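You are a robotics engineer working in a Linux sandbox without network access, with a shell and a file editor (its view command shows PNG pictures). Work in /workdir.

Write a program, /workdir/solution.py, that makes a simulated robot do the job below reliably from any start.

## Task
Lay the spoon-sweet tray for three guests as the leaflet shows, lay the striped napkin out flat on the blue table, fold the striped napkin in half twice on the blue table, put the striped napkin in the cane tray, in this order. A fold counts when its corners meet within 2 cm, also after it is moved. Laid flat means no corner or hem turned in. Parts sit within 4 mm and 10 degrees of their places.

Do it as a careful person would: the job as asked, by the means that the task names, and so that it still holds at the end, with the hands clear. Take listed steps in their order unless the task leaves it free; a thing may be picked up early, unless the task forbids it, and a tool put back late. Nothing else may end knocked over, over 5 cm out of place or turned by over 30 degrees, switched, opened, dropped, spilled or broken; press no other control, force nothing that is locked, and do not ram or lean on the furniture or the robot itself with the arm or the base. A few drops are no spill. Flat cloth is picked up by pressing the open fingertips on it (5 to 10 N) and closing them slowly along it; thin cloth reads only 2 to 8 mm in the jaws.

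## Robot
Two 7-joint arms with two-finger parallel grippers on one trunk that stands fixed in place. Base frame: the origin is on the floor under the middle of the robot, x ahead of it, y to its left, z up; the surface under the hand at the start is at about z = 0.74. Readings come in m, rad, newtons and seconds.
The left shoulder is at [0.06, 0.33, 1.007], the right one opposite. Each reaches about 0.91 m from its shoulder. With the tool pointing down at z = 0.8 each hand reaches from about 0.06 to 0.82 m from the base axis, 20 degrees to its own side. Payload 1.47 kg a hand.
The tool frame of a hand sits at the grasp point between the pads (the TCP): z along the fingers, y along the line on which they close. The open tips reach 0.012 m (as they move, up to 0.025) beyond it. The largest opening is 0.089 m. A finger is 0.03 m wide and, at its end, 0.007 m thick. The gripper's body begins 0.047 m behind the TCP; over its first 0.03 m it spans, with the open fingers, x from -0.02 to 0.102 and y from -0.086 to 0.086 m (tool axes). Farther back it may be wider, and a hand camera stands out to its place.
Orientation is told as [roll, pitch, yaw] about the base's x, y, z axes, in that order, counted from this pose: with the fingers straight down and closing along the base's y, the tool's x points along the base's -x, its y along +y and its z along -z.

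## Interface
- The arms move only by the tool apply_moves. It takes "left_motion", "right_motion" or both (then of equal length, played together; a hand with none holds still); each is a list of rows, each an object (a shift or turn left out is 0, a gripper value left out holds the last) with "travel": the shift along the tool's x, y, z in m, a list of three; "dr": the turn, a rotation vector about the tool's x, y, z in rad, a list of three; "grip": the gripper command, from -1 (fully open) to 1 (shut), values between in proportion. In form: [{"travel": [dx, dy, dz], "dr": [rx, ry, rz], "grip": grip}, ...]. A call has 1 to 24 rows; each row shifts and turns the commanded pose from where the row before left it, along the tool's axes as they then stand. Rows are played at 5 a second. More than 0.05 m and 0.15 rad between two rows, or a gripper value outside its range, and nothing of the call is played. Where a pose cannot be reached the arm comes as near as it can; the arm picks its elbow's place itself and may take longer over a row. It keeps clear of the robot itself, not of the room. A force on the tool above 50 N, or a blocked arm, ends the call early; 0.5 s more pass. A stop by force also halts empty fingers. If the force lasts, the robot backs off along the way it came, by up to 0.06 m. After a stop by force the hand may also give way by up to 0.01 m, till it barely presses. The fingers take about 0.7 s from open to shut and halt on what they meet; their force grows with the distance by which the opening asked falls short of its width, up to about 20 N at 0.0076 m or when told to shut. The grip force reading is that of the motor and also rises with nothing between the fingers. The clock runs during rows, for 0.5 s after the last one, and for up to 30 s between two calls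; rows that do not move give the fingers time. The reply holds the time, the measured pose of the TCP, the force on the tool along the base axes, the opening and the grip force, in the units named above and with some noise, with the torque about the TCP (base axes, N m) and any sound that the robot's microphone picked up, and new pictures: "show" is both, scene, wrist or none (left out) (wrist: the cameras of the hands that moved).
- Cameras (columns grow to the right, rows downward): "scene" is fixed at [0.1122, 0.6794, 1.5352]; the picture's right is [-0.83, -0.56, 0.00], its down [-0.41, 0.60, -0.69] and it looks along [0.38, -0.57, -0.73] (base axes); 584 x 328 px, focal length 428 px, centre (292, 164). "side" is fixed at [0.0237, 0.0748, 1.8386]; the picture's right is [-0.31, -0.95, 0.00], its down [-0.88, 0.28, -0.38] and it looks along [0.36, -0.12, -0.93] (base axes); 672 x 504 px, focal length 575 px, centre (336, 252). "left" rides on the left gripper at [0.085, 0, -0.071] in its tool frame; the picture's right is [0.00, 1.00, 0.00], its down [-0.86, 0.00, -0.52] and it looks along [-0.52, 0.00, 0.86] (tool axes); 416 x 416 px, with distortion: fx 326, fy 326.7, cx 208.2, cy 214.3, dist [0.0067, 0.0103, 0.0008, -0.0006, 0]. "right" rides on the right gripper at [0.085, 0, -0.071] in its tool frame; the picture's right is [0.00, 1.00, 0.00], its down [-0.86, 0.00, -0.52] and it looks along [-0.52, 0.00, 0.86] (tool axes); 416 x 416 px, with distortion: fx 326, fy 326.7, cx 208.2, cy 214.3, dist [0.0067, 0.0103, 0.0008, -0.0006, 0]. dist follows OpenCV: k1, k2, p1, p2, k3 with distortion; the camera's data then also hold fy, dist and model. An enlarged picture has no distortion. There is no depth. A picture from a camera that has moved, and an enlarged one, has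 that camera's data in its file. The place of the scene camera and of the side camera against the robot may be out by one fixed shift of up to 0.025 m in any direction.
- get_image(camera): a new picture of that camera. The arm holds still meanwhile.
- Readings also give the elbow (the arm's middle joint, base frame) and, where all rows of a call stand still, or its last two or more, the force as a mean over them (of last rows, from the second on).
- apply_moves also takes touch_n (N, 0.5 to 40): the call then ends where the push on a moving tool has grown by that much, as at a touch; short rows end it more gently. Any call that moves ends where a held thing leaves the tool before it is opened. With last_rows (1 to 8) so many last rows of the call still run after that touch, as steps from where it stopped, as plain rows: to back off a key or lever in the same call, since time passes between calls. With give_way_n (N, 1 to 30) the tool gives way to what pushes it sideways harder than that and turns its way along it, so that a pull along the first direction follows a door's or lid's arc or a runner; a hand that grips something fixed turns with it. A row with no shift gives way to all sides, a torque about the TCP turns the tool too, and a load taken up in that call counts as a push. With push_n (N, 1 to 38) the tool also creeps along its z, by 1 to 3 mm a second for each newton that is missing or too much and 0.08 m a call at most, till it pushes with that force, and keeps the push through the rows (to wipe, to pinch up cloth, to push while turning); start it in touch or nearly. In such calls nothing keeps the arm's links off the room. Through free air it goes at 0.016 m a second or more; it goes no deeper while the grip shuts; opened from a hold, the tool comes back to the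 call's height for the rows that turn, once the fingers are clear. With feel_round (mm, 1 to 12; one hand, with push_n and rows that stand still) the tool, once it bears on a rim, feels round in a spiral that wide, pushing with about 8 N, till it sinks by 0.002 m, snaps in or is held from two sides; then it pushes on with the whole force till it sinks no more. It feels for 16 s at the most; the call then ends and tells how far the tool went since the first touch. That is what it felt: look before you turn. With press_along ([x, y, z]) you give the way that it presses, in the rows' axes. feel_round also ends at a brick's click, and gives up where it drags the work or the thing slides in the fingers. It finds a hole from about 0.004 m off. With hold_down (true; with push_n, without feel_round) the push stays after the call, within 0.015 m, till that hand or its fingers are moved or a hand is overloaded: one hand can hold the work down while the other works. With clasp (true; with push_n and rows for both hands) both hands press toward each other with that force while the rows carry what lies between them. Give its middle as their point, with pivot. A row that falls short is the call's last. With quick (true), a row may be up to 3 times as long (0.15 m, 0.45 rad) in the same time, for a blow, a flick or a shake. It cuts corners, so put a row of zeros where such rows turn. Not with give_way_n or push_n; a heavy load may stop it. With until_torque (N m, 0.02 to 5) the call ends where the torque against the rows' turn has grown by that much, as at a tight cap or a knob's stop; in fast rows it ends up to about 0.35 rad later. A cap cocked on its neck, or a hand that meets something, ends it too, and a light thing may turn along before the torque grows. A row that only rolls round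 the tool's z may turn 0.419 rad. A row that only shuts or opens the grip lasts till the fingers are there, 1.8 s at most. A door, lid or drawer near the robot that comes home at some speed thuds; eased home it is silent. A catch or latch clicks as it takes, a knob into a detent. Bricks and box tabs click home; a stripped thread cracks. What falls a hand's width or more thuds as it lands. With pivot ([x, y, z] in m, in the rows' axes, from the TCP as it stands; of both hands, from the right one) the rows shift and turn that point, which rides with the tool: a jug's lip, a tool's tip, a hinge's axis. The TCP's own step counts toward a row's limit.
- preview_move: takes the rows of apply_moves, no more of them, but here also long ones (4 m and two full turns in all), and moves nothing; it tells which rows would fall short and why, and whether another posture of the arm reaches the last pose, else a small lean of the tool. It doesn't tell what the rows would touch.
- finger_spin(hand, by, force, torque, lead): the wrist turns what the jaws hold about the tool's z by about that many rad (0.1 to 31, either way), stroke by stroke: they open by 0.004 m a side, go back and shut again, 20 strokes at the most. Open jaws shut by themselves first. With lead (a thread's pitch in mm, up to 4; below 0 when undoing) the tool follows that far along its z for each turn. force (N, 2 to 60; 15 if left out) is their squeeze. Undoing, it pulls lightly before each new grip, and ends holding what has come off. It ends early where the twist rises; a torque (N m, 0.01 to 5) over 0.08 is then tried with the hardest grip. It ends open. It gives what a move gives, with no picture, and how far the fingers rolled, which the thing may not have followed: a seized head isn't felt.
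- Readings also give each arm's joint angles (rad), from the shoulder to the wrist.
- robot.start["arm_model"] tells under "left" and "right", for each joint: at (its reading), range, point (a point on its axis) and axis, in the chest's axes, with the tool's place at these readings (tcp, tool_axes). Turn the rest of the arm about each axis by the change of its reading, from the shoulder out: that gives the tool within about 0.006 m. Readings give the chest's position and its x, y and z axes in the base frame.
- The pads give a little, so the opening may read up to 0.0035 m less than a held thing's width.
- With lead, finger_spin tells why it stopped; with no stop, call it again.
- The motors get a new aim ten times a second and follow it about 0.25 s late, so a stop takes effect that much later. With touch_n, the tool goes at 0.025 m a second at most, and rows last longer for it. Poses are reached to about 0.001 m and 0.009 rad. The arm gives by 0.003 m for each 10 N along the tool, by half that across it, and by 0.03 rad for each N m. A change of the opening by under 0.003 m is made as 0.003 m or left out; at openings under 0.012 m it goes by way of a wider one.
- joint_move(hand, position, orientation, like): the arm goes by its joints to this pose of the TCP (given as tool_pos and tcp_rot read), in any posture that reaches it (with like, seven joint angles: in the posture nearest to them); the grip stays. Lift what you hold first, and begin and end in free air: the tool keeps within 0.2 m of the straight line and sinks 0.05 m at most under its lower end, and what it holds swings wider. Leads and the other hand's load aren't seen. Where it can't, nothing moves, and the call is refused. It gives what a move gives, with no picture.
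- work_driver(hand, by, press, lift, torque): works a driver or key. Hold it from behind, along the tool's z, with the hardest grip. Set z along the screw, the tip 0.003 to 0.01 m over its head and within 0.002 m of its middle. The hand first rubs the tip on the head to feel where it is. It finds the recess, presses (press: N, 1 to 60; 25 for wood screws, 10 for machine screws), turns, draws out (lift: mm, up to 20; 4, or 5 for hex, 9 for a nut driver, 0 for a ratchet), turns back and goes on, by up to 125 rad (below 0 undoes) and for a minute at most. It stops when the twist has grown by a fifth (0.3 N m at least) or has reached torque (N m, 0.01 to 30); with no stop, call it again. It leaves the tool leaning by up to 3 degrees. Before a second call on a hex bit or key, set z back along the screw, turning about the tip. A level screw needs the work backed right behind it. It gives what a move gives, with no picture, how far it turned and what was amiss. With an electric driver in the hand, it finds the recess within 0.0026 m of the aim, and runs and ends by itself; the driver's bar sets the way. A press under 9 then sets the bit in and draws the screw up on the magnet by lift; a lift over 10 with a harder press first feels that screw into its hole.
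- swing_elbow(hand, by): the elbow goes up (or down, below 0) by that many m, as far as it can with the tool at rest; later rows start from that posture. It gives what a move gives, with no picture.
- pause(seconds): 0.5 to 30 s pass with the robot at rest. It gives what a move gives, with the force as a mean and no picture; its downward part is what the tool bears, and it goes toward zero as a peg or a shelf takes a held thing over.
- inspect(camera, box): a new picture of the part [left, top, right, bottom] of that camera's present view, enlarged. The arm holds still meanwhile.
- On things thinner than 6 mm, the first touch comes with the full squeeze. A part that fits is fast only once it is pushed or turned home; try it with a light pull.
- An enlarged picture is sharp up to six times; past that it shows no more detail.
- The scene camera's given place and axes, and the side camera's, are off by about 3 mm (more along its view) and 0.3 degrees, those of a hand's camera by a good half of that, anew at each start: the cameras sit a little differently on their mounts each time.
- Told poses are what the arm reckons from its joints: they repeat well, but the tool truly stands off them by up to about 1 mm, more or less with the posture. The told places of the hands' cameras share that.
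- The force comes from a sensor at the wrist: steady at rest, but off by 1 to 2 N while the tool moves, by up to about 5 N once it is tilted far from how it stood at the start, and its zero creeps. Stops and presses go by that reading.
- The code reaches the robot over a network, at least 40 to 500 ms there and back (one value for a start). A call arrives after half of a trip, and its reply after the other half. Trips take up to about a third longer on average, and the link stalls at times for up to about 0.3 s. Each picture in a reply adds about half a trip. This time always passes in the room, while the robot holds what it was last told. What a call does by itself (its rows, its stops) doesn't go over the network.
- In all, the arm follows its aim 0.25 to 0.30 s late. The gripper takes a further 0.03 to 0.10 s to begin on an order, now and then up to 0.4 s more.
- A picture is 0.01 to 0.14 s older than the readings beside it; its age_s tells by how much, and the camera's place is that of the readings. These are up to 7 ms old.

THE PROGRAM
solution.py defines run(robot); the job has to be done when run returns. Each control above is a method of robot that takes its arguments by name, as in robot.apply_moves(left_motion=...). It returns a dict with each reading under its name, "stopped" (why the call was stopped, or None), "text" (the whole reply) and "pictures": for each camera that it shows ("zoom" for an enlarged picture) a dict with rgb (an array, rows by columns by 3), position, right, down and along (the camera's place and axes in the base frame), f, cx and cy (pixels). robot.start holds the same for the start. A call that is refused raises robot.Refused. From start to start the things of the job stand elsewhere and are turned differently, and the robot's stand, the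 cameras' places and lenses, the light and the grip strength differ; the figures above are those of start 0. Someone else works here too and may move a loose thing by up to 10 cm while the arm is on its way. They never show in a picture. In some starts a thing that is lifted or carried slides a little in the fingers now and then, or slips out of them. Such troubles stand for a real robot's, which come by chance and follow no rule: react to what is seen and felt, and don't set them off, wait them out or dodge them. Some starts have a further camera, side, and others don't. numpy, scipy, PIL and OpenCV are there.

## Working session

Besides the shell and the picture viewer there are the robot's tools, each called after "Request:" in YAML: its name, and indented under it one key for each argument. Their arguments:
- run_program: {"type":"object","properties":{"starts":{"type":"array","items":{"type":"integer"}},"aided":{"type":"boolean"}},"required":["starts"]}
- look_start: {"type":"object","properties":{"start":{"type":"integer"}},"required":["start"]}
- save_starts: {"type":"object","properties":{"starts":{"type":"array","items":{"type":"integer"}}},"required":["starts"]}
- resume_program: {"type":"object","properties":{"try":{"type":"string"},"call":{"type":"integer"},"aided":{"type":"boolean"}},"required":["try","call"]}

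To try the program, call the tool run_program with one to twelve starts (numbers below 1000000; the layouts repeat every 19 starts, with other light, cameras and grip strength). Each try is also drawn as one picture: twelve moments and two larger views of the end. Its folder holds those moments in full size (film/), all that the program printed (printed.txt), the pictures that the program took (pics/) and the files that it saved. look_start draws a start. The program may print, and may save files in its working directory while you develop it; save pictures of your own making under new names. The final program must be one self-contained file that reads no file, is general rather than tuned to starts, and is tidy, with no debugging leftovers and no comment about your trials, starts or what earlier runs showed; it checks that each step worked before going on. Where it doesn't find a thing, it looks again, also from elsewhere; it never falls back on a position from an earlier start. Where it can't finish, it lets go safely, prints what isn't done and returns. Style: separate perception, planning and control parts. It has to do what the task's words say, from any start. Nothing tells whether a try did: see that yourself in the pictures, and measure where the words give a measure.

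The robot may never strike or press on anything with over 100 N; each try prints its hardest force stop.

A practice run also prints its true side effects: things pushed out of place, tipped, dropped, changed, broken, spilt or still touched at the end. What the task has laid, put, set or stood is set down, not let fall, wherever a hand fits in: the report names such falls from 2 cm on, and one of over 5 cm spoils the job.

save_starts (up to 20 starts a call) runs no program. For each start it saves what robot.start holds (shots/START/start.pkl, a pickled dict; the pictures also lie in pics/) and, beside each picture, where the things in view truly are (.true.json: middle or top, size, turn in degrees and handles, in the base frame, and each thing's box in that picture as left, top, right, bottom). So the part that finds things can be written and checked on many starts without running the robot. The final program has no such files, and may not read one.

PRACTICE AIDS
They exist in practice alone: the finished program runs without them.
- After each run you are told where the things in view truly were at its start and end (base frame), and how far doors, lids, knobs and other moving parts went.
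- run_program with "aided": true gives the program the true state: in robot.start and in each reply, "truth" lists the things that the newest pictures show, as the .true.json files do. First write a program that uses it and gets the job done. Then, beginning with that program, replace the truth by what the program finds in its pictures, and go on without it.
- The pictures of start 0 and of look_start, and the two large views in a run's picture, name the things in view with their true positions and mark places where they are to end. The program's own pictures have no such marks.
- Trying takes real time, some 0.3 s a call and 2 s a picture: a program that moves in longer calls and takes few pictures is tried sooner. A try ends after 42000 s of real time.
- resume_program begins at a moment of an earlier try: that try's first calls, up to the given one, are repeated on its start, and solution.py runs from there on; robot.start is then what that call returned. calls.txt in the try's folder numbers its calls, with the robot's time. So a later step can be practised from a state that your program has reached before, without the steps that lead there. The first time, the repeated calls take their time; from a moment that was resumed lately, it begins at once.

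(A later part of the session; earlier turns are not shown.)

```bash
cd /workdir/dev; cat p2_perception.py
```

```text
# ======================================================================================
# Perception
# ======================================================================================

BRIGHTNESS = np.array([1.0, 1.0, 1.0]) / 3
WARMTH = np.array([1.0, 0.0, -1.0])
TABLE_TINT = np.array([-0.27, 0.0, 0.03])


class View:
    """A hand camera's picture in log colours, with the table's colour as zero.
    `tint` stands in for that colour where the picture shows too little of the table."""

    def __init__(self, picture, hand, tool, opening, mount, tint=TABLE_TINT):
        self.picture, self.hand, self.tool = picture, hand, tool
        self.remount(mount)
        rgb = np.log(picture["rgb"].astype(np.float32) + 8)
        self.clear = np.ones(rgb.shape[:2], np.uint8)
        for side in (-1, 1):
            self.hide(tool.p + finger_corners(opening, side) @ tool.R.T)
        teal = rgb[..., 1] - rgb[..., 0]
        blue = (teal > 0.08) & (rgb[..., 2] - rgb[..., 0] > -0.08) & (self.clear > 0)
        if blue.sum() > 2000:
            table = np.median(rgb[blue & (teal > np.percentile(teal[blue], 75) - 0.08)], 0)
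        else:
            table = np.median(rgb[..., 1]) + tint
        self.colour, self.tint = (rgb - table).astype(np.float32), table - table[1]

    def remount(self, mount):
        """Corrects the told camera place by a shift and a turn in the camera's own axes."""
        told = np.array([self.picture[axis] for axis in ("right", "down", "along")]).T
        self.eye = np.array(self.picture["position"]) + told @ mount[:3]
        self.axes = told @ rotation(mount[3:])

    def project(self, points):
        """Pixel columns and rows of points; far outside the picture for points behind the camera."""
        p = self.picture
        local = (np.asarray(points, float) - self.eye) @ self.axes
        depth = np.maximum(local[..., 2], 1e-3)
        x, y = local[..., 0] / depth, local[..., 1] / depth
        k1, k2, p1, p2, _ = p.get("dist", np.zeros(5))
        r2 = np.minimum(x * x + y * y, 1.5)
        gain = 1 + k1 * r2 + k2 * r2 * r2
        x, y = x * gain + 2 * p1 * x * y + p2 * (r2 + 2 * x * x), y * gain + p1 * (r2 + 2 * y * y) + 2 * p2 * x * y
        uv = np.stack([p["cx"] + p["f"] * x, p["cy"] + p.get("fy", p["f"]) * y], -1) - 0.5
        return np.where(local[..., 2:] > 1e-3, np.clip(uv, -5000, 5000), -5000)

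    def hide(self, corners):
        """Marks the part of the picture that a body with these corners covers."""
        corners = corners[(corners - self.eye) @ self.axes[:, 2] > 0.01]
        if len(corners) > 2:
            cv2.fillConvexPoly(self.clear, cv2.convexHull(self.project(corners).round().astype(np.int32)), 0)

    def without(self, things):
        """The same view with all that these things cover hidden."""
        view = copy.copy(self)
        view.clear = self.clear.copy()
        for thing in things:
            view.hide(thing.corners(0.002))
        return view

    def sees(self, points):
        """The share of these points that is in sight."""
        return self.sample(np.reshape(points, (1, -1, 3)))[1].mean()

    def sample(self, points):
        """Colours at a two-dimensional array of points, and where they are in sight."""
        uv = self.project(points).astype(np.float32)
        colour = cv2.remap(self.colour, uv, None, cv2.INTER_LINEAR, borderMode=cv2.BORDER_REPLICATE)
        return colour, cv2.remap(self.clear, uv, None, cv2.INTER_NEAREST) > 0


def finger_corners(opening, side):
    tip = tip_length(opening)
    return np.array([[x, side * (opening / 2 + y), tip - z] for x in (-0.017, 0.017)
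                     for y, z in ((-0.001, -0.002), (0.009, -0.002), (-0.001, 0.045), (0.03, 0.045))])


@dataclass
class Edge:
    """A level edge of a thing, in the thing's frame. `contrast` weighs the colours so that they rise outward.
    An edge that tops a `wall` is sharp only where that wall faces away from the camera."""
    points: np.ndarray
    normals: np.ndarray
    contrast: np.ndarray
    height: float
    wall: bool = False


def rings(circles, contrast, height, count=32):
    normals = heading(np.arange(count) * 2 * np.pi / count).T
    return Edge(np.vstack([np.array([x, y]) + r * normals for x, y, r in circles]),
                np.tile(normals, (len(circles), 1)), np.array(contrast), height)


def frames(centres, half, contrast, height, spacing, wall=False):
    points, normals = [], []
    for centre, axis, side in itertools.product(centres, (0, 1), (-1, 1)):
        normal = side * np.eye(2)[axis]
        count = max(2, round(2 * half[1 - axis] / spacing))
        for along in np.linspace(-1, 1, count + 2)[1:-1] * half[1 - axis]:
            points.append(np.array(centre) + normal * half[axis] + np.eye(2)[1 - axis] * along)
            normals.append(normal)
    return Edge(np.array(points), np.array(normals), np.array(contrast), height, wall)


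def lines(stretches, contrast, height):
    """An edge of straight stretches, each with its middle, its normal and half of its length."""
    points = [np.add(middle, turn2(np.pi / 2) @ normal * along) for middle, normal, half in stretches
              for along in np.linspace(-half, half, 8)]
    return Edge(np.array(points), np.repeat([normal for _, normal, _ in stretches], 8, 0), np.array(contrast), height)


@dataclass(eq=False)
class Kind:
    """What one kind of thing looks like, and the room it takes: a box with rounded corners."""
    name: str
    half: tuple
    radius: float
    height: float
    warmth: tuple = (0.0, 0.0)
    least_match: float = 0.5
    period: float = 0.0
    edges: list = field(default_factory=list)


@dataclass(eq=False)
class Thing:
    kind: Kind
    xy: np.ndarray
    yaw: float = 0.0
    lift: float = 0.0
    score: float = 0.0

    def outward(self, points):
        """Points of the thing's frame in the base frame."""
        return self.xy + np.asarray(points) @ turn2(self.yaw).T

    def inward(self, points):
        return (np.asarray(points)[..., :2] - self.xy) @ turn2(self.yaw)

    def gap(self, points):
        """Level distance of points from the thing; below zero inside it."""
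        over = np.abs(self.inward(points)) - self.kind.half
        return np.linalg.norm(np.maximum(over, 0), axis=-1) + np.minimum(over.max(-1), 0) - self.kind.radius

    def corners(self, margin=0.0):
        around = heading(np.arange(0.5, 12) * np.pi / 6).T
        outline = self.outward(np.sign(around) * self.kind.half + around * (self.kind.radius + margin))
        return np.vstack([lifted(outline, self.lift + h) for h in (0.0, self.kind.height + margin)])


CORK_TOP, POCKET_FLOOR, RACK_TOP = 0.016, 0.008, 0.042
POCKETS = {"jar": [(0.1, 0.0359)],
           "glass": [(x, 0.0359) for x in (0.025, -0.04, -0.105)],
           "dish": [(x, -0.0341) for x in (0.025, -0.04, -0.105)]}
POCKET_RADIUS = {"jar": 0.0258, "glass": 0.0211, "dish": 0.0191}
SLOTS = [(-0.024, 0.0), (0.0, 0.0), (0.024, 0.0)]
RACK_AT = np.array([0.0991, -0.0357])
LIGHTER, COOLER = np.array([0.5, 0.5, 0.0]), np.array([-0.7, 0.0, 0.7])

TRAY = Kind("serving tray", (0.145, 0.075), 0.0, 0.022, (0.5, 3.0), 0.3, 2 * np.pi,
            [rings([(*xy, POCKET_RADIUS[name]) for name in POCKETS for xy in POCKETS[name]], LIGHTER, CORK_TOP, count=20),
             frames([(0, 0)], (0.1446, 0.0747), (-0.4, 0.0, 1.0), 0.0208, 0.008, wall=True),
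             frames([RACK_AT], (0.0357, 0.0107), (0.0, -1.0, 0.15), RACK_TOP - 0.0004, 0.004),
             frames(RACK_AT + SLOTS, (0.0051, 0.0025), LIGHTER, RACK_TOP, 0.003)])
JAR = Kind("jar", (0, 0), 0.0245, 0.068, (0.7, 3.0), 0.3, 0.0, [rings([(0, 0, 0.0225)], (-0.9, 0.0, 0.1), 0.0675)])
GLASS = Kind("glass", (0, 0), 0.024, 0.075, (-0.25, 0.4), 0.2, 0.0,
             [rings([(0, 0, 0.0218)], -LIGHTER, 0.075), rings([(0, 0, 0.0239)], LIGHTER, 0.075)])
DISH = Kind("dish", (0, 0), 0.029, 0.032, (0.22, 0.95), 0.4, 0.0, [rings([(0, 0, 0.0263)], (-0.9, -0.3, 0.5), 0.0313)])
BLOCK = Kind("fork block", (0.042, 0.022), 0.0, 0.034, (0.6, 3.0), 0.35, np.pi,
             [frames([(0, 0)], (0.042, 0.022), COOLER, 0.0074, 0.003)])
BASKET = Kind("cane tray", (0.095, 0.095), 0.0, 0.022, (0.35, 3.0), 0.5, np.pi / 2,
              [frames([(0, 0)], (0.095, 0.095), COOLER, 0.022, 0.008, wall=True)])
LEAFLET = Kind("leaflet", (0.1, 0.21), 0.0, 0.0, (0.25, 3.0), 0.25, 2 * np.pi,
               [Edge(np.array([(-0.1, y) for y in np.linspace(-0.205, 0.205, 60)]), np.tile((-1.0, 0.0), (60, 1)),
                     np.array([-0.2, -0.4, -0.4]), 0.002)])
RACK = Kind("rack", (0.036, 0.0105), 0.0, RACK_TOP, period=np.pi,
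            edges=[frames([(0, 0)], (0.0357, 0.0107), (0.0, -1.0, 0.15), RACK_TOP - 0.0004, 0.004),
                   frames(SLOTS, (0.0051, 0.0025), LIGHTER, RACK_TOP, 0.003)])
POCKET = {name: Kind("pocket", (0, 0), radius, CORK_TOP, edges=[rings([(0, 0, radius)], LIGHTER, CORK_TOP)])
          for name, radius in POCKET_RADIUS.items()}
FALLEN_GLASS = Kind("fallen glass", (0.0375, 0.022), 0.0, 0.044, least_match=0.09, period=np.pi)
FALLEN_JAR = Kind("fallen jar", (0.034, 0.0245), 0.0, 0.049, (0.2, 3.0), 0.25, 2 * np.pi,
                  [lines([((x, y * 0.0245), (0, y), 0.006) for x in (-0.026, 0.016) for y in (-1, 1)], LIGHTER, 0.0245),
                   lines([((x, 0), (way, 0), 0.014) for x, way in ((-0.016, 1), (0.01, -1), (0.023, 1))], LIGHTER, 0.045)])
FORK = Kind("fork", (0.0, 0.004), 0.0055, 0.104, period=np.pi)
FORK_TOP = Kind("fork top", (0, 0), 0.0055, 0.1, (0.1, 0.9), 0.2, 0.0, [rings([(0, 0, 0.0054)], -1.5 * BRIGHTNESS, 0.0985, 24)])
FORK_FOOT_IN_BLOCK, FORK_FOOT_IN_RACK, TINES_REACH = 0.008, 0.016, 0.0036
SEATS = [(kind, place) for kind in (JAR, GLASS, DISH) for place in POCKETS[kind.name]]
STOOD_UP = {FALLEN_JAR: JAR, FALLEN_GLASS: GLASS}


class Grid:
    """Square cells over a part of the table; rows run along x."""

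    def __init__(self, low, high, cell):
        self.low, self.cell = np.array(low, float), cell
        self.shape = tuple(np.ceil((np.array(high) - low) / cell).astype(int))
        self.xy = self.low + np.moveaxis(np.indices(self.shape), 0, -1) * cell

    @staticmethod
    def around(xy, reach, cell):
        return Grid(np.array(xy) - reach, np.array(xy) + reach, cell)

    def read(self, layer, points):
        index = np.clip(np.round((np.asarray(points)[..., :2] - self.low) / self.cell).astype(int), 0, np.array(self.shape) - 1)
        return layer[index[..., 0], index[..., 1]]


def edge_field(views, grid, edge, lift):
    """The direction of an edge's colour step at each cell, as the mean over the views that see the cell."""
    total, count = np.zeros(grid.shape + (2,), np.float32), np.zeros(grid.shape, np.float32)
    for view in views:
        colour, seen = view.sample(lifted(grid.xy, lift + edge.height))
        shade = (colour @ edge.contrast).astype(np.float32)
        step = np.stack([cv2.Sobel(shade, -1, 0, 1), cv2.Sobel(shade, -1, 1, 0)], -1) / 4
        seen = cv2.erode(seen.astype(np.uint8), None)
        total += step * (seen / np.sqrt((step ** 2).sum(-1) + 0.12 ** 2))[..., None]
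        count += seen
    return total / np.maximum(count, 1)[..., None]


def colour_field(views, grid, height, test):
    """At each cell, the share of the views seeing it in which its colour passes a test."""
    total, count = np.zeros(grid.shape, np.float32), np.zeros(grid.shape, np.float32)
    for view in views:
        colour, seen = view.sample(lifted(grid.xy, height))
        total += seen * test(colour)
        count += seen
    return total / np.maximum(count, 1)


def streak_field(views, grid, heights):
    """How much narrow light streaks run through each cell, and their way as a doubled angle."""
    total, count = np.zeros(grid.shape, np.complex64), np.zeros(grid.shape, np.float32)
    for view in views:
        colour, seen = view.sample(lifted(grid.xy, heights))
        light = cv2.morphologyEx(colour, cv2.MORPH_TOPHAT, cv2.getStructuringElement(cv2.MORPH_ELLIPSE, (11, 11))).min(-1)
        step = (cv2.Sobel(light, -1, 0, 1) + 1j * cv2.Sobel(light, -1, 1, 0)) / 4
        seen = cv2.erode(seen.astype(np.uint8), None)
        total -= seen * step ** 2 / (np.abs(step) ** 2 + 0.06 ** 2)
        count += seen
    return total / np.maximum(count, 1)


def gather(layer, offsets, weights, cell):
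    """At each cell, the weighted mean of a layer at these offsets from it."""
    cells = np.round(offsets / cell).astype(int)
    middle = np.abs(cells).max()
    kernel = np.zeros((2 * middle + 1,) * 2, np.float32)
    np.add.at(kernel, tuple(cells.T + middle), weights / len(cells))
    return cv2.filter2D(layer, -1, kernel, borderType=cv2.BORDER_CONSTANT)


def find(views, kind, grid, ground, count=1, yaws=None, taken=(), lift=0.0):
    """The places on a ground, best first, where a kind's edges and colour match and no `taken` thing stands."""
    edges = kind.edges[:2]
    coolest, warmest = (-3.0, 3.0) if kind is GLASS and lift else kind.warmth
    if yaws is None:
        yaws = np.arange(0, max(kind.period, 1e-6), 1.5 * grid.cell / (np.hypot(*kind.half) + kind.radius))
    fields = [edge_field(views, grid, edge, lift) for edge in edges]
    top = colour_field(views, grid, lift + kind.height, lambda c: (c @ WARMTH > coolest) & (c @ WARMTH < warmest))
    spots = np.mgrid[-1:1:7j, -1:1:7j].reshape(2, -1).T * (0.7 * np.array(kind.half) + 0.55 * kind.radius)
    best, best_yaw = np.zeros(grid.shape), np.zeros(grid.shape)
    for yaw in yaws:
        turn = turn2(yaw)
        score = sum(gather(steps[..., axis], edge.points @ turn.T, edge.normals @ turn[axis], grid.cell)
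                    for edge, steps in zip(edges, fields) for axis in (0, 1)) / len(edges)
        score *= gather(top, spots @ turn.T, 1.0, grid.cell)
        best_yaw[score > best] = yaw
        best = np.maximum(best, score)
    if ground:
        best[ground.gap(grid.xy) > 0.005] = 0
    found = []
    while len(found) < count:
        for thing in (*taken, *found[-1:]):
            best[thing.gap(grid.xy) < 0.7 * (min(kind.half) + kind.radius)] = 0
        cell = np.unravel_index(best.argmax(), grid.shape)
        if best[cell] < kind.least_match * (0.65 if lift else 1):
            break
        found.append(fit(views, Thing(kind, grid.xy[cell], best_yaw[cell], lift)))
        found[-1].match = best[cell]
    return found


def find_fallen_glass(views, grid, tray, table):
    """Where light streaks run side by side for the length of a glass and no farther, on the table or on the tray."""
    def band(layer, yaw, first, last):
        return gather(layer, patch(np.arange(first, last, 0.002), np.linspace(-0.02, 0.02, 21)) @ turn2(yaw).T, 1.0, grid.cell)

    gap = tray.gap(grid.xy)
    warm = ndimage.binary_dilation(colour_field(views, grid, 0.022, lambda colour: colour @ WARMTH > 0.5) > 0.3, iterations=3)
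    streaks = streak_field(views, grid, 0.022 + CORK_TOP * (gap < 0)) * (table.gap(grid.xy) < -0.005) * ((gap < -0.008) | ~warm)
    best, found = FALLEN_GLASS.least_match, []
    for yaw in np.arange(0, np.pi, np.pi / 36):
        along = (streaks * np.exp(-2j * yaw)).real.astype(np.float32)
        halves = band(along, yaw, -0.035, 0.0), band(along, yaw, 0.001, 0.036)
        beyond = np.maximum(band(along, yaw, -0.075, -0.044), 0) + np.maximum(band(along, yaw, 0.045, 0.076), 0)
        score = (4 * np.minimum(*halves) + sum(halves)) / 6 - beyond / 2
        cell = np.unravel_index(score.argmax(), grid.shape)
        if score[cell] > best:
            best, found = score[cell], [Thing(FALLEN_GLASS, grid.xy[cell], yaw, CORK_TOP * (gap[cell] < 0), 0.8)]
            found[0].match = best
    return found


def sight_edges(view, thing, reach):
    """Looks for the thing's edges within reach of where they should be.
    Gives the model's points, normals and heights, the rays on which they were found, and how many are in sight."""
    offsets = np.linspace(-reach, reach, 33)
    pixel = dist(view.eye, lifted(thing.xy, thing.lift + thing.kind.height)) / view.picture["f"]
    blur = max(0.6 * pixel / (offsets[1] - offsets[0]), 0.7)
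    columns, in_sight = [], 0
    for edge in thing.kind.edges:
        points, normals = thing.outward(edge.points), edge.normals @ turn2(thing.yaw).T
        line = lifted(points[:, None] + offsets[:, None] * normals[:, None], thing.lift + edge.height)
        colour, seen = view.sample(line)
        seen = seen.all(1) & ~(edge.wall & (((view.eye[:2] - points) * normals).sum(1) > 0))
        step = ndimage.gaussian_filter1d(colour @ edge.contrast, blur, axis=1, order=1, mode="nearest")
        peak, rows = step.argmax(1), np.arange(len(points))
        good = seen & (peak > 0) & (peak < len(offsets) - 1) & (step[rows, peak] * blur > 0.015)
        rays = (line[rows, peak] - view.eye) @ view.axes
        columns.append([a[good] for a in (edge.points, edge.normals, np.full(len(points), edge.height), rays)])
        in_sight += seen.sum()
    return [np.concatenate(parts) for parts in zip(*columns)], in_sight


def misfit(view, sighting, thing):
    """How far the sighted edges lie outside the thing's, in pixels."""
    points, normals, heights, rays = sighting
    rays = rays @ view.axes.T
    rays = rays * ((TABLE_Z + thing.lift + heights - view.eye[2]) / rays[:, 2])[:, None]
    off = ((thing.inward(view.eye + rays) - points) * normals).sum(1)
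    return off * view.picture["f"] / np.linalg.norm(rays, axis=1)


FREE, UNTURNED = (20, 20, 2), (300, 300, 1000)
MOUNT_TRUST = (2400, 2400, 2400, 1200, 1200, 1200)


def fit(views, guess, reaches=(0.006, 0.003, 0.002), trust=FREE, mount=None):
    """Moves a thing onto its edges in the views; its score is the share of the edge points in sight that agree.
    `trust` weighs the guess's x, y and yaw. With `mount`, the camera's correction is fitted too, in place."""
    def placed(x):
        return Thing(guess.kind, guess.xy + x[:2], guess.yaw + x[2] * (guess.kind.period > 0), guess.lift)

    def misfits(x):
        if mount is not None:
            mount[:] = x[3:]
            for view in views:
                view.remount(mount)
        return np.concatenate([misfit(view, s, placed(x)) for view, (s, _) in zip(views, sightings)])

    def residuals(x, scale):
        off = misfits(x) / scale
        return np.append(scale * np.sign(off) * np.sqrt(np.log1p(off ** 2)), x * prior)

    x = np.concatenate([np.zeros(3), [] if mount is None else mount])
    prior = np.array(trust + MOUNT_TRUST)[:len(x)]
    for reach in reaches:
        sightings = [sight_edges(view, placed(x), reach) for view in views]
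        x = optimize.least_squares(residuals, x, x_scale=1 / prior, args=[max(0.6, 200 * reach)]).x
    thing = placed(x)
    agreeing = (np.abs(misfits(x)) < 1.5).sum()
    thing.score = agreeing / max(sum(n for _, n in sightings), min(40, 0.4 * sum(len(e.points) for e in guess.kind.edges)))
    return thing


def fork_foot(view, foot):
    """Where the foot of a held fork is in the tool's frame, from the streak that its tines make against the table.
    None if there is no such streak, or anything else behind it."""
    grid = Grid((-0.012, -0.008), (0.014, 0.008), 0.0002)
    colour, _ = view.sample(view.tool.p + np.dstack([grid.xy, np.full(grid.shape, foot[2])]) @ view.tool.R.T)
    odd = ndimage.gaussian_filter(np.linalg.norm(colour - np.median(colour, 1, keepdims=True), axis=-1), 1.5)
    ridge, behind = odd[:, 20:-20].max(1), max(odd[:, :12].max(), odd[:, -12:].max(), odd[-10:].max())
    if behind > 0.17 or ridge[:10].max() < behind + 0.03:
        return None
    faint = np.flatnonzero(ridge > max(behind + 0.02, 0.08))[-1]
    end = np.flatnonzero(ridge > 0.5 * ridge[max(faint - 15, 0):faint + 1].max())[-1]
    return np.array([grid.xy[end, 0, 0] - TINES_REACH, grid.xy[0, odd[max(end - 15, 0):end + 1].sum(0).argmax(), 1], foot[2]])


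def box_round(points):
    """The smallest rectangle round points of the table."""
    centre, size, angle = cv2.minAreaRect(points.astype(np.float32))
    return Thing(Kind("box", np.array(size) / 2, 0.0, 0.0), np.array(centre), np.radians(angle))


def is_table(colour):
    return (np.abs(colour @ WARMTH) < 0.22) & (np.abs(colour @ [-0.5, 1.0, -0.5]) < 0.12)


def find_table(views, grid):
    """The table top, as the box around the largest patch of its colour."""
    blue = ndimage.binary_opening(colour_field(views, grid, 0.0, is_table) > 0.7, iterations=3)
    labels, _ = ndimage.label(blue)
    return box_round(grid.xy[labels == np.argmax(np.bincount(labels[blue]))])


class Scene:
    """What is known about the things on the table."""
    AREA, BACK = ((0.12, -0.74), (1.0, 0.82)), ((0.55, -0.45), (1.2, 0.6))

    def __init__(self):
        self.table = self.tray = self.block = self.basket = self.leaflet = self.napkin = None
        self.loose, self.seated = [], []
        self.forks_in_block, self.forks_in_rack = list(SLOTS), []

    def seat(self, kind, place):
        return Thing(kind, self.tray.outward(place), self.tray.yaw, POCKET_FLOOR)

    def rack(self):
        return Thing(RACK, self.tray.outward(RACK_AT), self.tray.yaw)

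    def block_fork(self, slot):
        return Thing(FORK, self.block.outward(slot), self.block.yaw, FORK_FOOT_IN_BLOCK)

    def rack_fork(self, slot):
        return Thing(FORK, self.tray.outward(RACK_AT + slot), self.tray.yaw, FORK_FOOT_IN_RACK)

    def standing(self):
        """The things that stand on the table itself."""
        return [thing for thing in (self.tray, self.basket, self.leaflet, self.block, *self.loose) if thing]

    def upright(self):
        """The parts that can hide something of the tray or the fork block."""
        return (self.loose + [self.seat(*seat) for seat in self.seated]
                + [self.block_fork(slot) for slot in self.forks_in_block if self.block]
                + [self.rack_fork(slot) for slot in self.forks_in_rack])

    def solids(self):
        """All that a hand has to keep clear of."""
        solids = self.upright() + [thing for thing in (self.tray, self.block, self.basket) if thing]
        if self.tray:
            solids.append(self.rack())
        if self.leaflet:
            solids += [Thing(Kind("leaflet", (0.1 - 0.015 * step, 0.215), 0.0, 0.046 * (step + 1)),
                             self.leaflet.outward((0.015 * step, 0)), self.leaflet.yaw) for step in range(6)]
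        return solids

    def missing(self, kind):
        """How many parts of a kind are neither seated nor found elsewhere."""
        kinds = [seat[0] for seat in self.seated] + [STOOD_UP.get(part.kind, part.kind) for part in self.loose]
        return len(POCKETS[kind.name]) - kinds.count(kind)

    def credible(self, part):
        """Tells a true part from a chance likeness and from its picture on the leaflet."""
        return part.score > 0.62 and not (self.leaflet and self.leaflet.gap(part.xy) < 0.03)

    def survey(self, views, strays):
        """Finds all things anew in views from high up, if asked also parts in odd places. Tells whether nothing is missing."""
        def best(kind, cell, count=1, yaws=None):
            return find(views, kind, Grid(*self.AREA, cell), self.table, count, yaws, self.standing())

        self.table = find_table(views, Grid(*self.AREA, 0.004))
        known, self.loose = (self.tray, self.basket, self.leaflet, self.block), []
        self.tray = self.block = self.basket = self.leaflet = None
        near = None if known[0] is None else known[0].yaw + np.arange(-1, 1, 0.03)
        self.tray = (best(TRAY, 0.003, yaws=near) or known[:1])[0]
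        self.basket = (best(BASKET, 0.003) or known[1:2])[0]
        self.leaflet = (find(views, LEAFLET, Grid(*self.BACK, 0.004), None, 1, np.arange(-0.8, 0.8, 0.025), self.standing())
                        or known[2:3])[0]
        near = None if known[3] is None else known[3].yaw + np.arange(-1.5, 1.5, 0.06)
        self.block = (best(BLOCK, 0.002, yaws=near) or known[3:])[0]
        for kind in (JAR, DISH, GLASS):
            found = [part for part in best(kind, 0.0015, self.missing(kind) + 1) if self.credible(part)] if self.missing(kind) else []
            self.loose += found[:self.missing(kind)]
        cloth = Cloth(views, Grid(*self.AREA, 0.002), self)
        self.napkin = cloth.centre if cloth.found else self.napkin
        if not all((self.tray, self.basket, self.block, cloth.found)):
            return False
        for kind in (JAR, DISH, GLASS):
            if strays and self.missing(kind):
                self.loose += self.stray(views, kind)
        return len(self.loose) + len(self.seated) == len(SEATS)

    def stray(self, views, kind):
        """The likeliest part of a kind that has fallen over or has come to stand on the tray, if there is one."""
        views = [view.without([solid for solid in self.solids() if solid is not self.tray]) for view in views]
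        area, tray = Grid(*self.AREA, 0.0015), Grid.around(self.tray.xy, 0.18, 0.0015)
        found = find(views, kind, tray, self.tray, taken=self.upright(), lift=(POCKET_FLOOR + CORK_TOP) / 2)
        if kind is GLASS:
            found += find_fallen_glass(views, area, self.tray, self.table)
        if kind is JAR:
            found += find(views, FALLEN_JAR, area, self.table, 3, taken=[Thing(NAPKIN, self.napkin)])
            found += find(views, FALLEN_JAR, tray, self.tray, lift=CORK_TOP)
        note('STRAY', [(t.kind.name, t.xy, round(t.yaw, 2), round(t.match, 2), round(t.score, 2)) for t in found])
        return sorted(filter(self.credible, found), key=lambda part: part.score)[-1:]

    def refresh(self, view, thing, held=(), least_shift=0.0):
        """Brings a thing up to date from a close view, also if it was moved. Tells whether it was found.
        From a view that is too poor for fine work, shifts under `least_shift` are not believed."""
        views = [view.without([other for other in (*self.upright(), *held) if other is not thing])]
        if thing.kind is FALLEN_GLASS:
            found = (find_fallen_glass(views, Grid.around(thing.xy, 0.18, 0.0015), self.tray, self.table) or [replace(thing, score=0)])[0]
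        else:
            found = fit(views, thing, (0.009, 0.004, 0.002))
        if found.score < 0.7 and thing.kind not in STOOD_UP:
            yaws = thing.yaw + np.arange(-0.8, 0.8, 0.03) if thing.kind.period else None
            grid = Grid.around(thing.xy, 0.15 + np.hypot(*thing.kind.half), 0.003 if thing.kind.half[0] > 0.05 else 0.0015)
            others = [other for other in self.standing() if other is not thing]
            found = max([found, *find(views, thing.kind, grid, self.table, 1, yaws, others)], key=lambda t: t.score)
        note('   refresh', thing.kind.name, found.xy, found.xy - thing.xy, found.yaw - thing.yaw, found.score)
        thing.score, seen = found.score, found.score >= (0.3 if thing.kind is FALLEN_JAR else 0.5)
        if seen and dist(found.xy, thing.xy) >= least_shift:
            thing.xy, thing.yaw, thing.lift = found.xy, found.yaw, found.lift
        return seen

    def fork_lean(self, view, slot):
        """How far beside its slot a view from above shows the top of a fork in the rack."""
        fork = self.rack_fork(slot)
        tops = find([view], FORK_TOP, Grid.around(fork.xy, 0.022, 0.0005), Thing(Kind("lane", (0.0, 0.007), 0.0, 0.0), fork.xy, fork.yaw), lift=fork.lift)
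        note('LEAN', slot[0], [(1000 * fork.inward(top.xy), top.match, top.score) for top in tops])
        return max([abs(fork.inward(top.xy)[1]) for top in tops], default=0.0)

    def align_tray(self, view, landmark, *held):
        """Shifts the tray by what a view shows of one of its pockets or its rack. Tells whether that was seen."""
        found = fit([view.without([*self.upright(), *held])], landmark, (0.006, 0.003, 0.0015), UNTURNED)
        note('   align', (found.xy - landmark.xy) * 1000, found.score)
        if found.score >= 0.65:
            self.tray.xy = self.tray.xy + found.xy - landmark.xy
        return found.score >= 0.65
```

```bash
cd /workdir/dev; cat p4_control.py p3_planning.py
```

```text
# ======================================================================================
# Control
# ======================================================================================

ROW_TIME = 0.2
ROWS_PER_CALL = 24
ROW_TURN = 0.14
STILL = {"travel": [0.0, 0.0, 0.0]}
HOVER = 0.095


def grip_command(opening):
    return float(np.clip(1 - 2 * opening / MAX_OPENING, -1, 1))


def row_between(a, b):
    return {"travel": (a.R.T @ (b.p - a.p)).tolist(), "dr": Rotation.from_matrix(a.R.T @ b.R).as_rotvec().tolist()}


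class Arms:
    """Moves the hands along straight stretches and keeps the newest readings."""

    def __init__(self, robot):
        self.robot = robot
        self.readings = robot.start

    def pose(self, hand):
        p = np.array(self.readings[hand + "_tool_pos"])
        R = Rotation.from_euler("xyz", self.readings[hand + "_tcp_rot"]).as_matrix() @ TOOL_DOWN
        last_joint = self.readings[hand + "_joint angles"][6] * (1 if hand == "left" else -1)
        return Pose.from_axes(p, R, bearing(p - 0.2 * R[:, 2] - SHOULDER[hand]) + np.pi + last_joint)

    def opening(self, hand):
        return self.readings[hand + "_width"]

    def squeeze(self, hand):
        return self.readings[hand + "_grip_force"]

    def force(self, hand):
        return np.array(self.readings[hand + "_ft_force"])

    def play(self, rows, **options):
        """Plays rows and tells how the call ended: done, touch, lost, short or blocked."""
        self.readings = self.robot.apply_moves(**{hand + "_motion": r for hand, r in rows.items()}, **options)
        stopped = self.readings["stopped"]
        if stopped:
            return "touch" if "as was asked" in stopped else "lost" if "held" in stopped else "blocked"
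        return "short" if "out of reach" in self.readings["text"] else "done"

    def rows(self, ways, speed, opening=None):
        """Rows of equal number that take each hand through its poses."""
        tracks = {hand: [self.pose(hand)] for hand in ways}
        for goals in zip(*ways.values()):
            goals = {hand: wound(hand, goal) for hand, goal in zip(ways, goals)}
            steps = 1
            for hand, b in goals.items():
                a = tracks[hand][-1]
                steps = max(steps, dist(a.p, b.p) / (speed * ROW_TIME),
                            (abs(b.yaw - a.yaw) + dist(a.lean, b.lean)) / ROW_TURN)
            steps = int(np.ceil(steps))
            for hand, b in goals.items():
                a = tracks[hand][-1]
                tracks[hand] += [a.mix(b, (i + 1) / steps) for i in range(steps)]
        grip = {} if opening is None else {"grip": grip_command(opening)}
        return {hand: [dict(row_between(a, b), **grip) for a, b in zip(track, track[1:])] for hand, track in tracks.items()}

    def follow(self, ways, speed=0.22, opening=None, **options):
        rows = self.rows(ways, speed, opening)
        count = len(next(iter(rows.values())))
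        for first in range(0, count, ROWS_PER_CALL):
            outcome = self.play({hand: r[first:first + ROWS_PER_CALL] for hand, r in rows.items()}, **options)
            if outcome != "done":
                return outcome
        return "done"

    def follow_through(self, ways, speed):
        """Follows ways also on from where a call ended early, since the jaws' hold on thin cloth is not always felt."""
        lead = next(iter(ways))
        while ways[lead] and self.follow(ways, speed) not in ("done", "blocked"):
            note('TRACE', self.readings['stopped'])
            nearest = np.argmin([dist(pose.p, self.pose(lead).p) for pose in ways[lead]])
            ways = {hand: way[max(nearest, 1):] for hand, way in ways.items()}

    def go(self, hand, *poses, **options):
        return self.follow({hand: poses}, **options)

    def settle(self, hand, pose, point=(0.0, 0.0, 0.0), tolerance=0.0004):
        """Takes out what the joints' friction leaves of a move, judged at a point that rides with the tool."""
        for _ in range(4):
            now = self.pose(hand)
            off = pose.p + pose.R @ point - now.p - now.R @ point
            if np.linalg.norm(off * [1, 1, 0.3]) < tolerance:
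                break
            self.go(hand, now.at(now.p + off))

    def set_opening(self, hands, opening, rows=2, **options):
        """Opens or shuts the jaws evenly over a number of rows."""
        ramps = {hand: np.linspace(grip_command(self.opening(hand)), grip_command(opening), rows + 1)[1:]
                 for hand in hands}
        return self.play({hand: [{"grip": float(g)} for g in ramp] for hand, ramp in ramps.items()}, **options)

    def rest(self, seconds=0.5):
        self.readings = self.robot.pause(seconds=seconds)

    def raise_elbow(self, hand):
        """Swings the elbow back over the line from shoulder to hand if it has drifted aside."""
        pose = self.pose(hand)
        ahead = unit((pose.p - 0.247 * pose.R[:, 2] - SHOULDER[hand])[:2])
        elbow = np.array(self.readings[hand + "_elbow"]) - SHOULDER[hand]
        if abs(ahead[0] * elbow[1] - ahead[1] * elbow[0]) > 0.06:
            try:
                self.readings = self.robot.swing_elbow(hand=hand, by=0.15)
            except self.robot.Refused:
                pass

    def unwind(self, hand):
        """Where the shoulder has wound up, brings it back with the hand staying where it is, high in free air."""
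        joints, pose = list(self.readings[hand + "_joint angles"]), self.pose(hand)
        if abs(joints[2]) > 0.6:
            joints[:3] = -SIDE[hand] * bearing(arm_links(hand, pose)[0]), 0.0, 0.0
            joints[4] = 0.0
            try:
                self.readings = self.robot.joint_move(hand=hand, position=self.readings[hand + "_tool_pos"],
                                                      orientation=self.readings[hand + "_tcp_rot"], like=joints)
            except self.robot.Refused:
                pass
            note('UNWIND', hand, self.readings[hand + "_joint angles"])

    def picture(self, hand):
        return self.robot.get_image(camera=hand)["pictures"][hand]


class Setback(Exception):
    """An attempt that failed in a way that another one may mend."""


def persist(complaint, step, *arguments, attempts=6):
    """Repeats a step after each setback, and gives up with the complaint in the end."""
    for _ in range(attempts):
        try:
            return step(*arguments)
        except Setback as setback:
            note('SETBACK', setback)
            reason = setback
    raise Trouble(f"{complaint}: {reason}")


class Bench:
    """The arms, their cameras and the scene: looking, and getting about."""

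    def __init__(self, robot):
        self.arms, self.scene = Arms(robot), Scene()
        self.mounts = {hand: np.zeros(6) for hand in HANDS}
        self.tints = {hand: TABLE_TINT for hand in HANDS}
        self.calibrated = set()

    def look(self, hand):
        arms = self.arms
        view = View(arms.picture(hand), hand, arms.pose(hand), arms.opening(hand), self.mounts[hand], self.tints[hand])
        self.tints[hand] = view.tint
        return view

    def travel(self, hand, goal, opening=None, load=np.zeros((0, 3))):
        """Takes a hand, with the points of its load, over whatever stands in between."""
        arms = self.arms
        body = np.vstack([hand_points(arms.opening(hand) if opening is None else opening), load])
        for attempt in range(3):
            if attempt:
                arms.raise_elbow(hand)
                arms.go(hand, arms.pose(hand).moved(0.02 * unit(EASY_REACH[hand] - arms.pose(hand).xy), 0.005), speed=0.06)
            route = plan_route(hand, arms.pose(hand), goal, body, self.scene.solids())
            if opening is not None and route[0].height > arms.pose(hand).height + 0.005:
                arms.go(hand, route[0])
            if arms.go(hand, *route, opening=opening) != "short" or dist(arms.pose(hand).p, goal.p) < 0.01:
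                break

    def park(self, hand):
        if dist(self.arms.pose(hand).p, PARKED[hand].p) > 0.02:
            self.travel(hand, PARKED[hand])
        self.arms.unwind(hand)

    def take_turn(self, hand):
        """Clears the table for one hand."""
        self.park(HANDS[hand == "left"])

    def survey(self):
        """Looks the whole table over with both hands, from other places again while something is missing."""
        arms = self.arms
        arms.follow({hand: [arms.pose(hand).at_height(0.36)] for hand in HANDS})
        arms.follow({hand: [survey_pose(hand, SURVEY_SPOTS[hand][0], 0.1)] for hand in HANDS}, opening=MAX_OPENING)
        for shift, slant in ((0.0, 0.1), (0.06, -0.1)):
            views = []
            for hand in HANDS:
                arms.raise_elbow(hand)
                for spot in SURVEY_SPOTS[hand]:
                    arms.go(hand, survey_pose(hand, np.add(spot, shift), slant))
                    views.append(self.look(hand))
                arms.go(hand, PARKED[hand])
            if self.scene.survey(views, strays=shift > 0):
                break
        note('survey', [(t.kind.name, t.xy, round(t.yaw, 2), round(getattr(t, 'match', 0), 2)) for t in self.scene.standing()])

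    def calibrate(self, hand, tray):
        """Finds how a hand's camera truly sits, from views of a tray with the tool turned on the spot."""
        if hand in self.calibrated:
            return
        views = []
        for pose in calibration_poses(hand, tray, self.scene.solids()):
            self.travel(hand, pose, MAX_OPENING)
            view, before = self.look(hand), tray.xy
            if self.scene.refresh(view, tray):
                views = (views if dist(before, tray.xy) < 0.009 else []) + [view.without(self.scene.upright())]
        if len(views) >= 3:
            mount = np.zeros(6)
            found = fit(views, tray, (0.008, 0.004, 0.002, 0.002), mount=mount)
            note('mount', hand, mount * 1000, found.score)
            if found.score > 0.7 and np.linalg.norm(mount[:3]) < 0.006:
                tray.xy, tray.yaw, self.mounts[hand] = found.xy, found.yaw, mount
                self.calibrated.add(hand)

    def let_go(self, hand, opening):
        """Opens the jaws and draws them up off what they held."""
        arms = self.arms
        arms.set_opening([hand], opening, rows=4)
        arms.go(hand, arms.pose(hand).moved(up=0.04), speed=0.08)
        arms.go(hand, arms.pose(hand).moved(up=HOVER - 0.04))

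    def stand_down(self):
        """Lowers whatever the hands still hold until it rests, lets go of it, and clears the table."""
        arms = self.arms
        for hand in HANDS:
            if arms.squeeze(hand) > 4 and arms.opening(hand) > 0.001:
                arms.go(hand, arms.pose(hand).at_height(0.03), speed=0.02, touch_n=4)
                self.let_go(hand, arms.opening(hand) + 0.015)
        for hand in HANDS:
            self.park(hand)


# ======================================================================================
# Planning
# ======================================================================================

PARKED = {"left": Pose([0.25, 0.62, 1.10], 4.1), "right": Pose([0.25, -0.62, 1.10], 2.2)}
EASY_REACH = {"left": np.array([0.46, 0.25]), "right": np.array([0.46, -0.25])}
SURVEY_SPOTS = {"left": [(0.38, 0.32), (0.38, 0.08), (0.62, 0.08), (0.84, 0.14), (0.62, 0.32), (0.62, 0.55), (0.38, 0.55)],
                "right": [(0.38, -0.45), (0.62, -0.45), (0.62, -0.18), (0.38, -0.18)]}
TILTS = (0.0, -0.2, 0.2, -0.4, 0.4, -0.55)
TILT_COST = 5.0


@dataclass
class Grip:
    """How a kind is held: its width, the room left on each side before and after, and how high the fingertips are."""
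    width: float
    room_before: float
    room_after: float
    tips_at: float

    def opening(self, room):
        return self.width + 2 * room

    def holds(self, opening):
        return abs(opening - self.width + 0.0015) < 0.004


GRIPS = {"jar": Grip(0.049, 0.008, 0.004, 0.032), "glass": Grip(0.0475, 0.008, 0.004, 0.047),
         "dish": Grip(0.058, 0.007, 0.003, 0.018), "fork": Grip(0.0105, 0.01, 0.007, 0.072),
         "fallen jar": Grip(0.049, 0.012, 0.006, 0.009), "fallen glass": Grip(0.045, 0.016, 0.006, 0.009)}
RIGHTING_LEANS = (0.95, -0.6)


def hand_points(opening):
    """Points on the outside of fingers, gripper, camera and wrist, in the tool's frame."""
    tip = tip_length(opening)
    points = [(x, side * min(opening / 2 + out, 0.086), tip - back) for side in (-1, 1) for x in (-0.015, 0, 0.015)
              for out, back in ((0, 0), (0.007, 0), (0.013, 0.01), (0.013, 0.025), (0.014, 0.04),
                                (0.022, 0.052), (0.034, 0.064), (0.048, 0.078))]
    points += [(x, y, -0.047) for x in (-0.022, 0, 0.022) for y in np.linspace(-0.05, 0.05, 5)]
    points += [(x, y, z) for x, z in ((-0.046, -0.07), (0.068, -0.06), (0.09, -0.052), (0.103, -0.075))
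               for y in (-0.018, 0, 0.018)]
    points += [(*(0.055 * heading(angle)), z) for angle in np.arange(8) * np.pi / 4 for z in (-0.11, -0.17, -0.24)]
    return np.array(points)


def clearance(poses, body, solids):
    """For each pose, the least distance from points that ride with the tool to the solids."""
    points = np.array([pose.p + body @ pose.R.T for pose in poses])
    least = np.full(len(poses), 1.0)
    for solid in solids:
        if solid.gap(np.array([pose.xy for pose in poses])).min() > 0.2:
            continue
        gap, over = solid.gap(points), points[..., 2] - TABLE_Z - solid.lift - solid.kind.height
        apart = np.hypot(np.maximum(gap, 0), np.maximum(over, 0)) + np.minimum(np.maximum(gap, over), 0)
        least = np.minimum(least, apart.min(1))
    return least


def apart_from(solids, thing):
    """The solids without the thing itself, what it stands on, and the forks in its row."""
    return [solid for solid in solids if solid.gap(thing.xy) > (0.05 if solid.kind is thing.kind is FORK else 0)]


def room_alone(hand, pose):
    """The margin of a pose that one hand takes while the other is parked."""
    margin = reach_margin(hand, pose)
    return min(margin, arms_apart({**PARKED, hand: pose}) - 0.036) if margin > 0 and SIDE[hand] * pose.p[1] < 0 else margin


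def grasp_pose(thing, yaw, tilt):
    grip = GRIPS[thing.kind.name]
    rise = (tip_length(grip.width) if abs(tilt) < 0.3 or grip.tips_at < 0.02 else 0.018) * np.cos(tilt)
    rise += 0.015 * abs(np.sin(tilt)) * (grip.tips_at < 0.02)
    return Pose(lifted(thing.xy, thing.lift + grip.tips_at + rise), yaw, heading(yaw) * tilt)


def best_grasp(hand, thing, tilt, room, solids):
    """The cheapest way to have the open jaws around a thing, and its cost."""
    yaws = thing.yaw + np.arange(0, 2 * np.pi, np.pi if thing.kind.period else np.pi / 36)
    poses = [grasp_pose(thing, yaw, tilt) for yaw in yaws]
    reach = np.array([min(room_alone(hand, pose), room_alone(hand, pose.moved(up=0.11))) for pose in poses])
    clear = clearance(poses, hand_points(GRIPS[thing.kind.name].opening(room)), apart_from(solids, thing))
    twist = np.array([abs(arm_posture(hand, pose)[2] - np.pi) for pose in poses])
    in_row = [solid.xy - thing.xy for solid in solids if solid.kind is thing.kind is FORK and dist(solid.xy, thing.xy) < 0.06]
    hidden = np.array([any(offset @ heading(yaw) < -0.01 for offset in in_row) for yaw in yaws])
    cost = (2e4 * np.maximum(0.015 - clear, 0) ** 2 + 50 * (clear < 0.001) + 40 * np.maximum(0.03 - reach, 0)
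            + 1000 * (reach < 0) + 0.1 * twist + TILT_COST * abs(tilt) + 2 * hidden)
    return poses[cost.argmin()], cost.min()


@dataclass
class Transfer:
    hand: str
    tilt: float
    pick: Pose
    place: Pose
    cost: float


def plan_transfer(part, goal, solids, hands=HANDS):
    """Chooses the hand, its tilt, and how it stands at a part and at the part's goal."""
    grip, plans = GRIPS[part.kind.name], []
    for tilt in TILTS:
        if plans and min(plan.cost for plan in plans) < 2 * TILT_COST * abs(tilt):
            continue
        for hand in hands:
            pick, pick_cost = best_grasp(hand, part, tilt, grip.room_before, solids)
            place, place_cost = best_grasp(hand, goal, tilt, grip.room_after, apart_from(solids, part))
            plans.append(Transfer(hand, tilt, pick, place, pick_cost + place_cost + 0.3 * (hand == "right")))
    return min(plans, key=lambda plan: plan.cost)


def plan_route(hand, start, goal, body, solids, margin=0.02):
    """Poses that lead up, across and down, no higher than the things in between ask for."""
    goal = wound(hand, goal)
    count = int(max(dist(start.xy, goal.xy) / 0.02, abs(goal.yaw - start.yaw) / 0.2)) + 2
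    line = [start.mix(goal, t) for t in np.linspace(0, 1, count)]
    nearest = min(0.26, *(dist(pose.xy, SHOULDER[hand][:2]) for pose in (start, goal)))
    for i, pose in enumerate(line):
        out = pose.xy - SHOULDER[hand][:2]
        line[i] = pose.moved(unit(out) * max(nearest - np.linalg.norm(out), 0))
    height = min(start.height, goal.height)
    while height < 0.36 and clearance([pose.at_height(height) for pose in line], body, solids).min() < margin:
        height += 0.01
    first, last = max(start.height, height), max(goal.height, height)
    across = [line[i].at_height(first + (last - first) * i / (count - 1)) for i in (*range(0, count - 1, 6), count - 1)]
    return across + [goal]


def bare_spot(near, radius, scene):
    """The nearest place on the table with nothing within a radius."""
    spots = near + patch(*[np.arange(-0.4, 0.4, 0.01)] * 2)
    room = np.min([-scene.table.gap(spots), np.linalg.norm(spots - scene.napkin, axis=1) - 0.14,
                   *(solid.gap(spots) for solid in scene.solids())], 0)
    return spots[(np.linalg.norm(spots - near, axis=1) + 100 * np.maximum(radius - room, 0)).argmin()]


def righting_poses(part, way, top_ahead):
    """The pose that grips a fallen part near its top, and the one that holds it upright from there.
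    The part lies along a way; the hand's camera is on that side and dips the less of the two turns."""
    first, last = RIGHTING_LEANS[::-1] if top_ahead else RIGHTING_LEANS
    xy = part.xy + heading(way) * (part.kind.half[0] - 0.02) * (1 if top_ahead else -1)
    return (Pose(lifted(xy, 0.032), way + np.pi, first * heading(way)),
            Pose(lifted(xy, 2 * part.kind.half[0] - 0.02), way + np.pi, last * heading(way)))


def righting_place(part, scene):
    """The hand that can best stand a fallen part up, and how the part has to lie for that: across the arm."""
    solids, body, options = [solid for solid in scene.solids() if solid is not part], hand_points(0.07), []
    for hand, angle, radius in itertools.product(HANDS, np.arange(-1.0, 1.3, 0.08), np.arange(0.36, 0.62, 0.03)):
        xy = SHOULDER[hand][:2] + radius * heading(angle)
        free = min(-scene.table.gap(xy) - 0.07, dist(xy, scene.napkin) - 0.17, *(solid.gap(xy) - 0.05 for solid in solids))
        for swing in (-1.5, -1.1, 1.1, 1.5) if free > -0.04 else ():
            place = Thing(part.kind, xy, angle + swing)
            poses = [*righting_poses(place, place.yaw, True), *righting_poses(place, place.yaw, False)]
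            room = min(0.02, free + 0.01, *(room_alone(hand, pose) for pose in poses), clearance(poses, body, solids).min())
            options.append((room - 0.02 * dist(xy, part.xy), hand, place))
    if not options:
        raise Trouble("there is no room to stand a fallen part up")
    return max(options, key=lambda option: option[0])[1:]


def survey_pose(hand, spot, slant):
    out = spot - SHOULDER[hand][:2]
    return viewing_pose(lifted(spot, 0), 0.47, bearing(out) + np.pi, slant - 2 * max(np.linalg.norm(out) - 0.62, 0), 0.08)


def calibration_poses(hand, tray, solids):
    """Upright poses over the tray, at two heights and turned both ways."""
    out = tray.xy - SHOULDER[hand][:2]
    for radius, low in itertools.product(np.arange(np.clip(np.linalg.norm(out), 0.31, 0.68), 0.3, -0.01), (0.11, 0.15, 0.19)):
        spot = SHOULDER[hand][:2] + unit(out) * radius
        poses = [Pose(lifted(spot, low + rise), bearing(out) + turn * np.pi)
                 for turn, rise in ((0.5, 0.13), (0.5, 0.0), (1.0, 0.0), (1.5, 0.0), (1.5, 0.13))]
        if (min(reach_margin(hand, pose) for pose in poses) > 0.01
                and clearance(poses, hand_points(MAX_OPENING), solids).min() > 0.015):
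            break
    return poses
```

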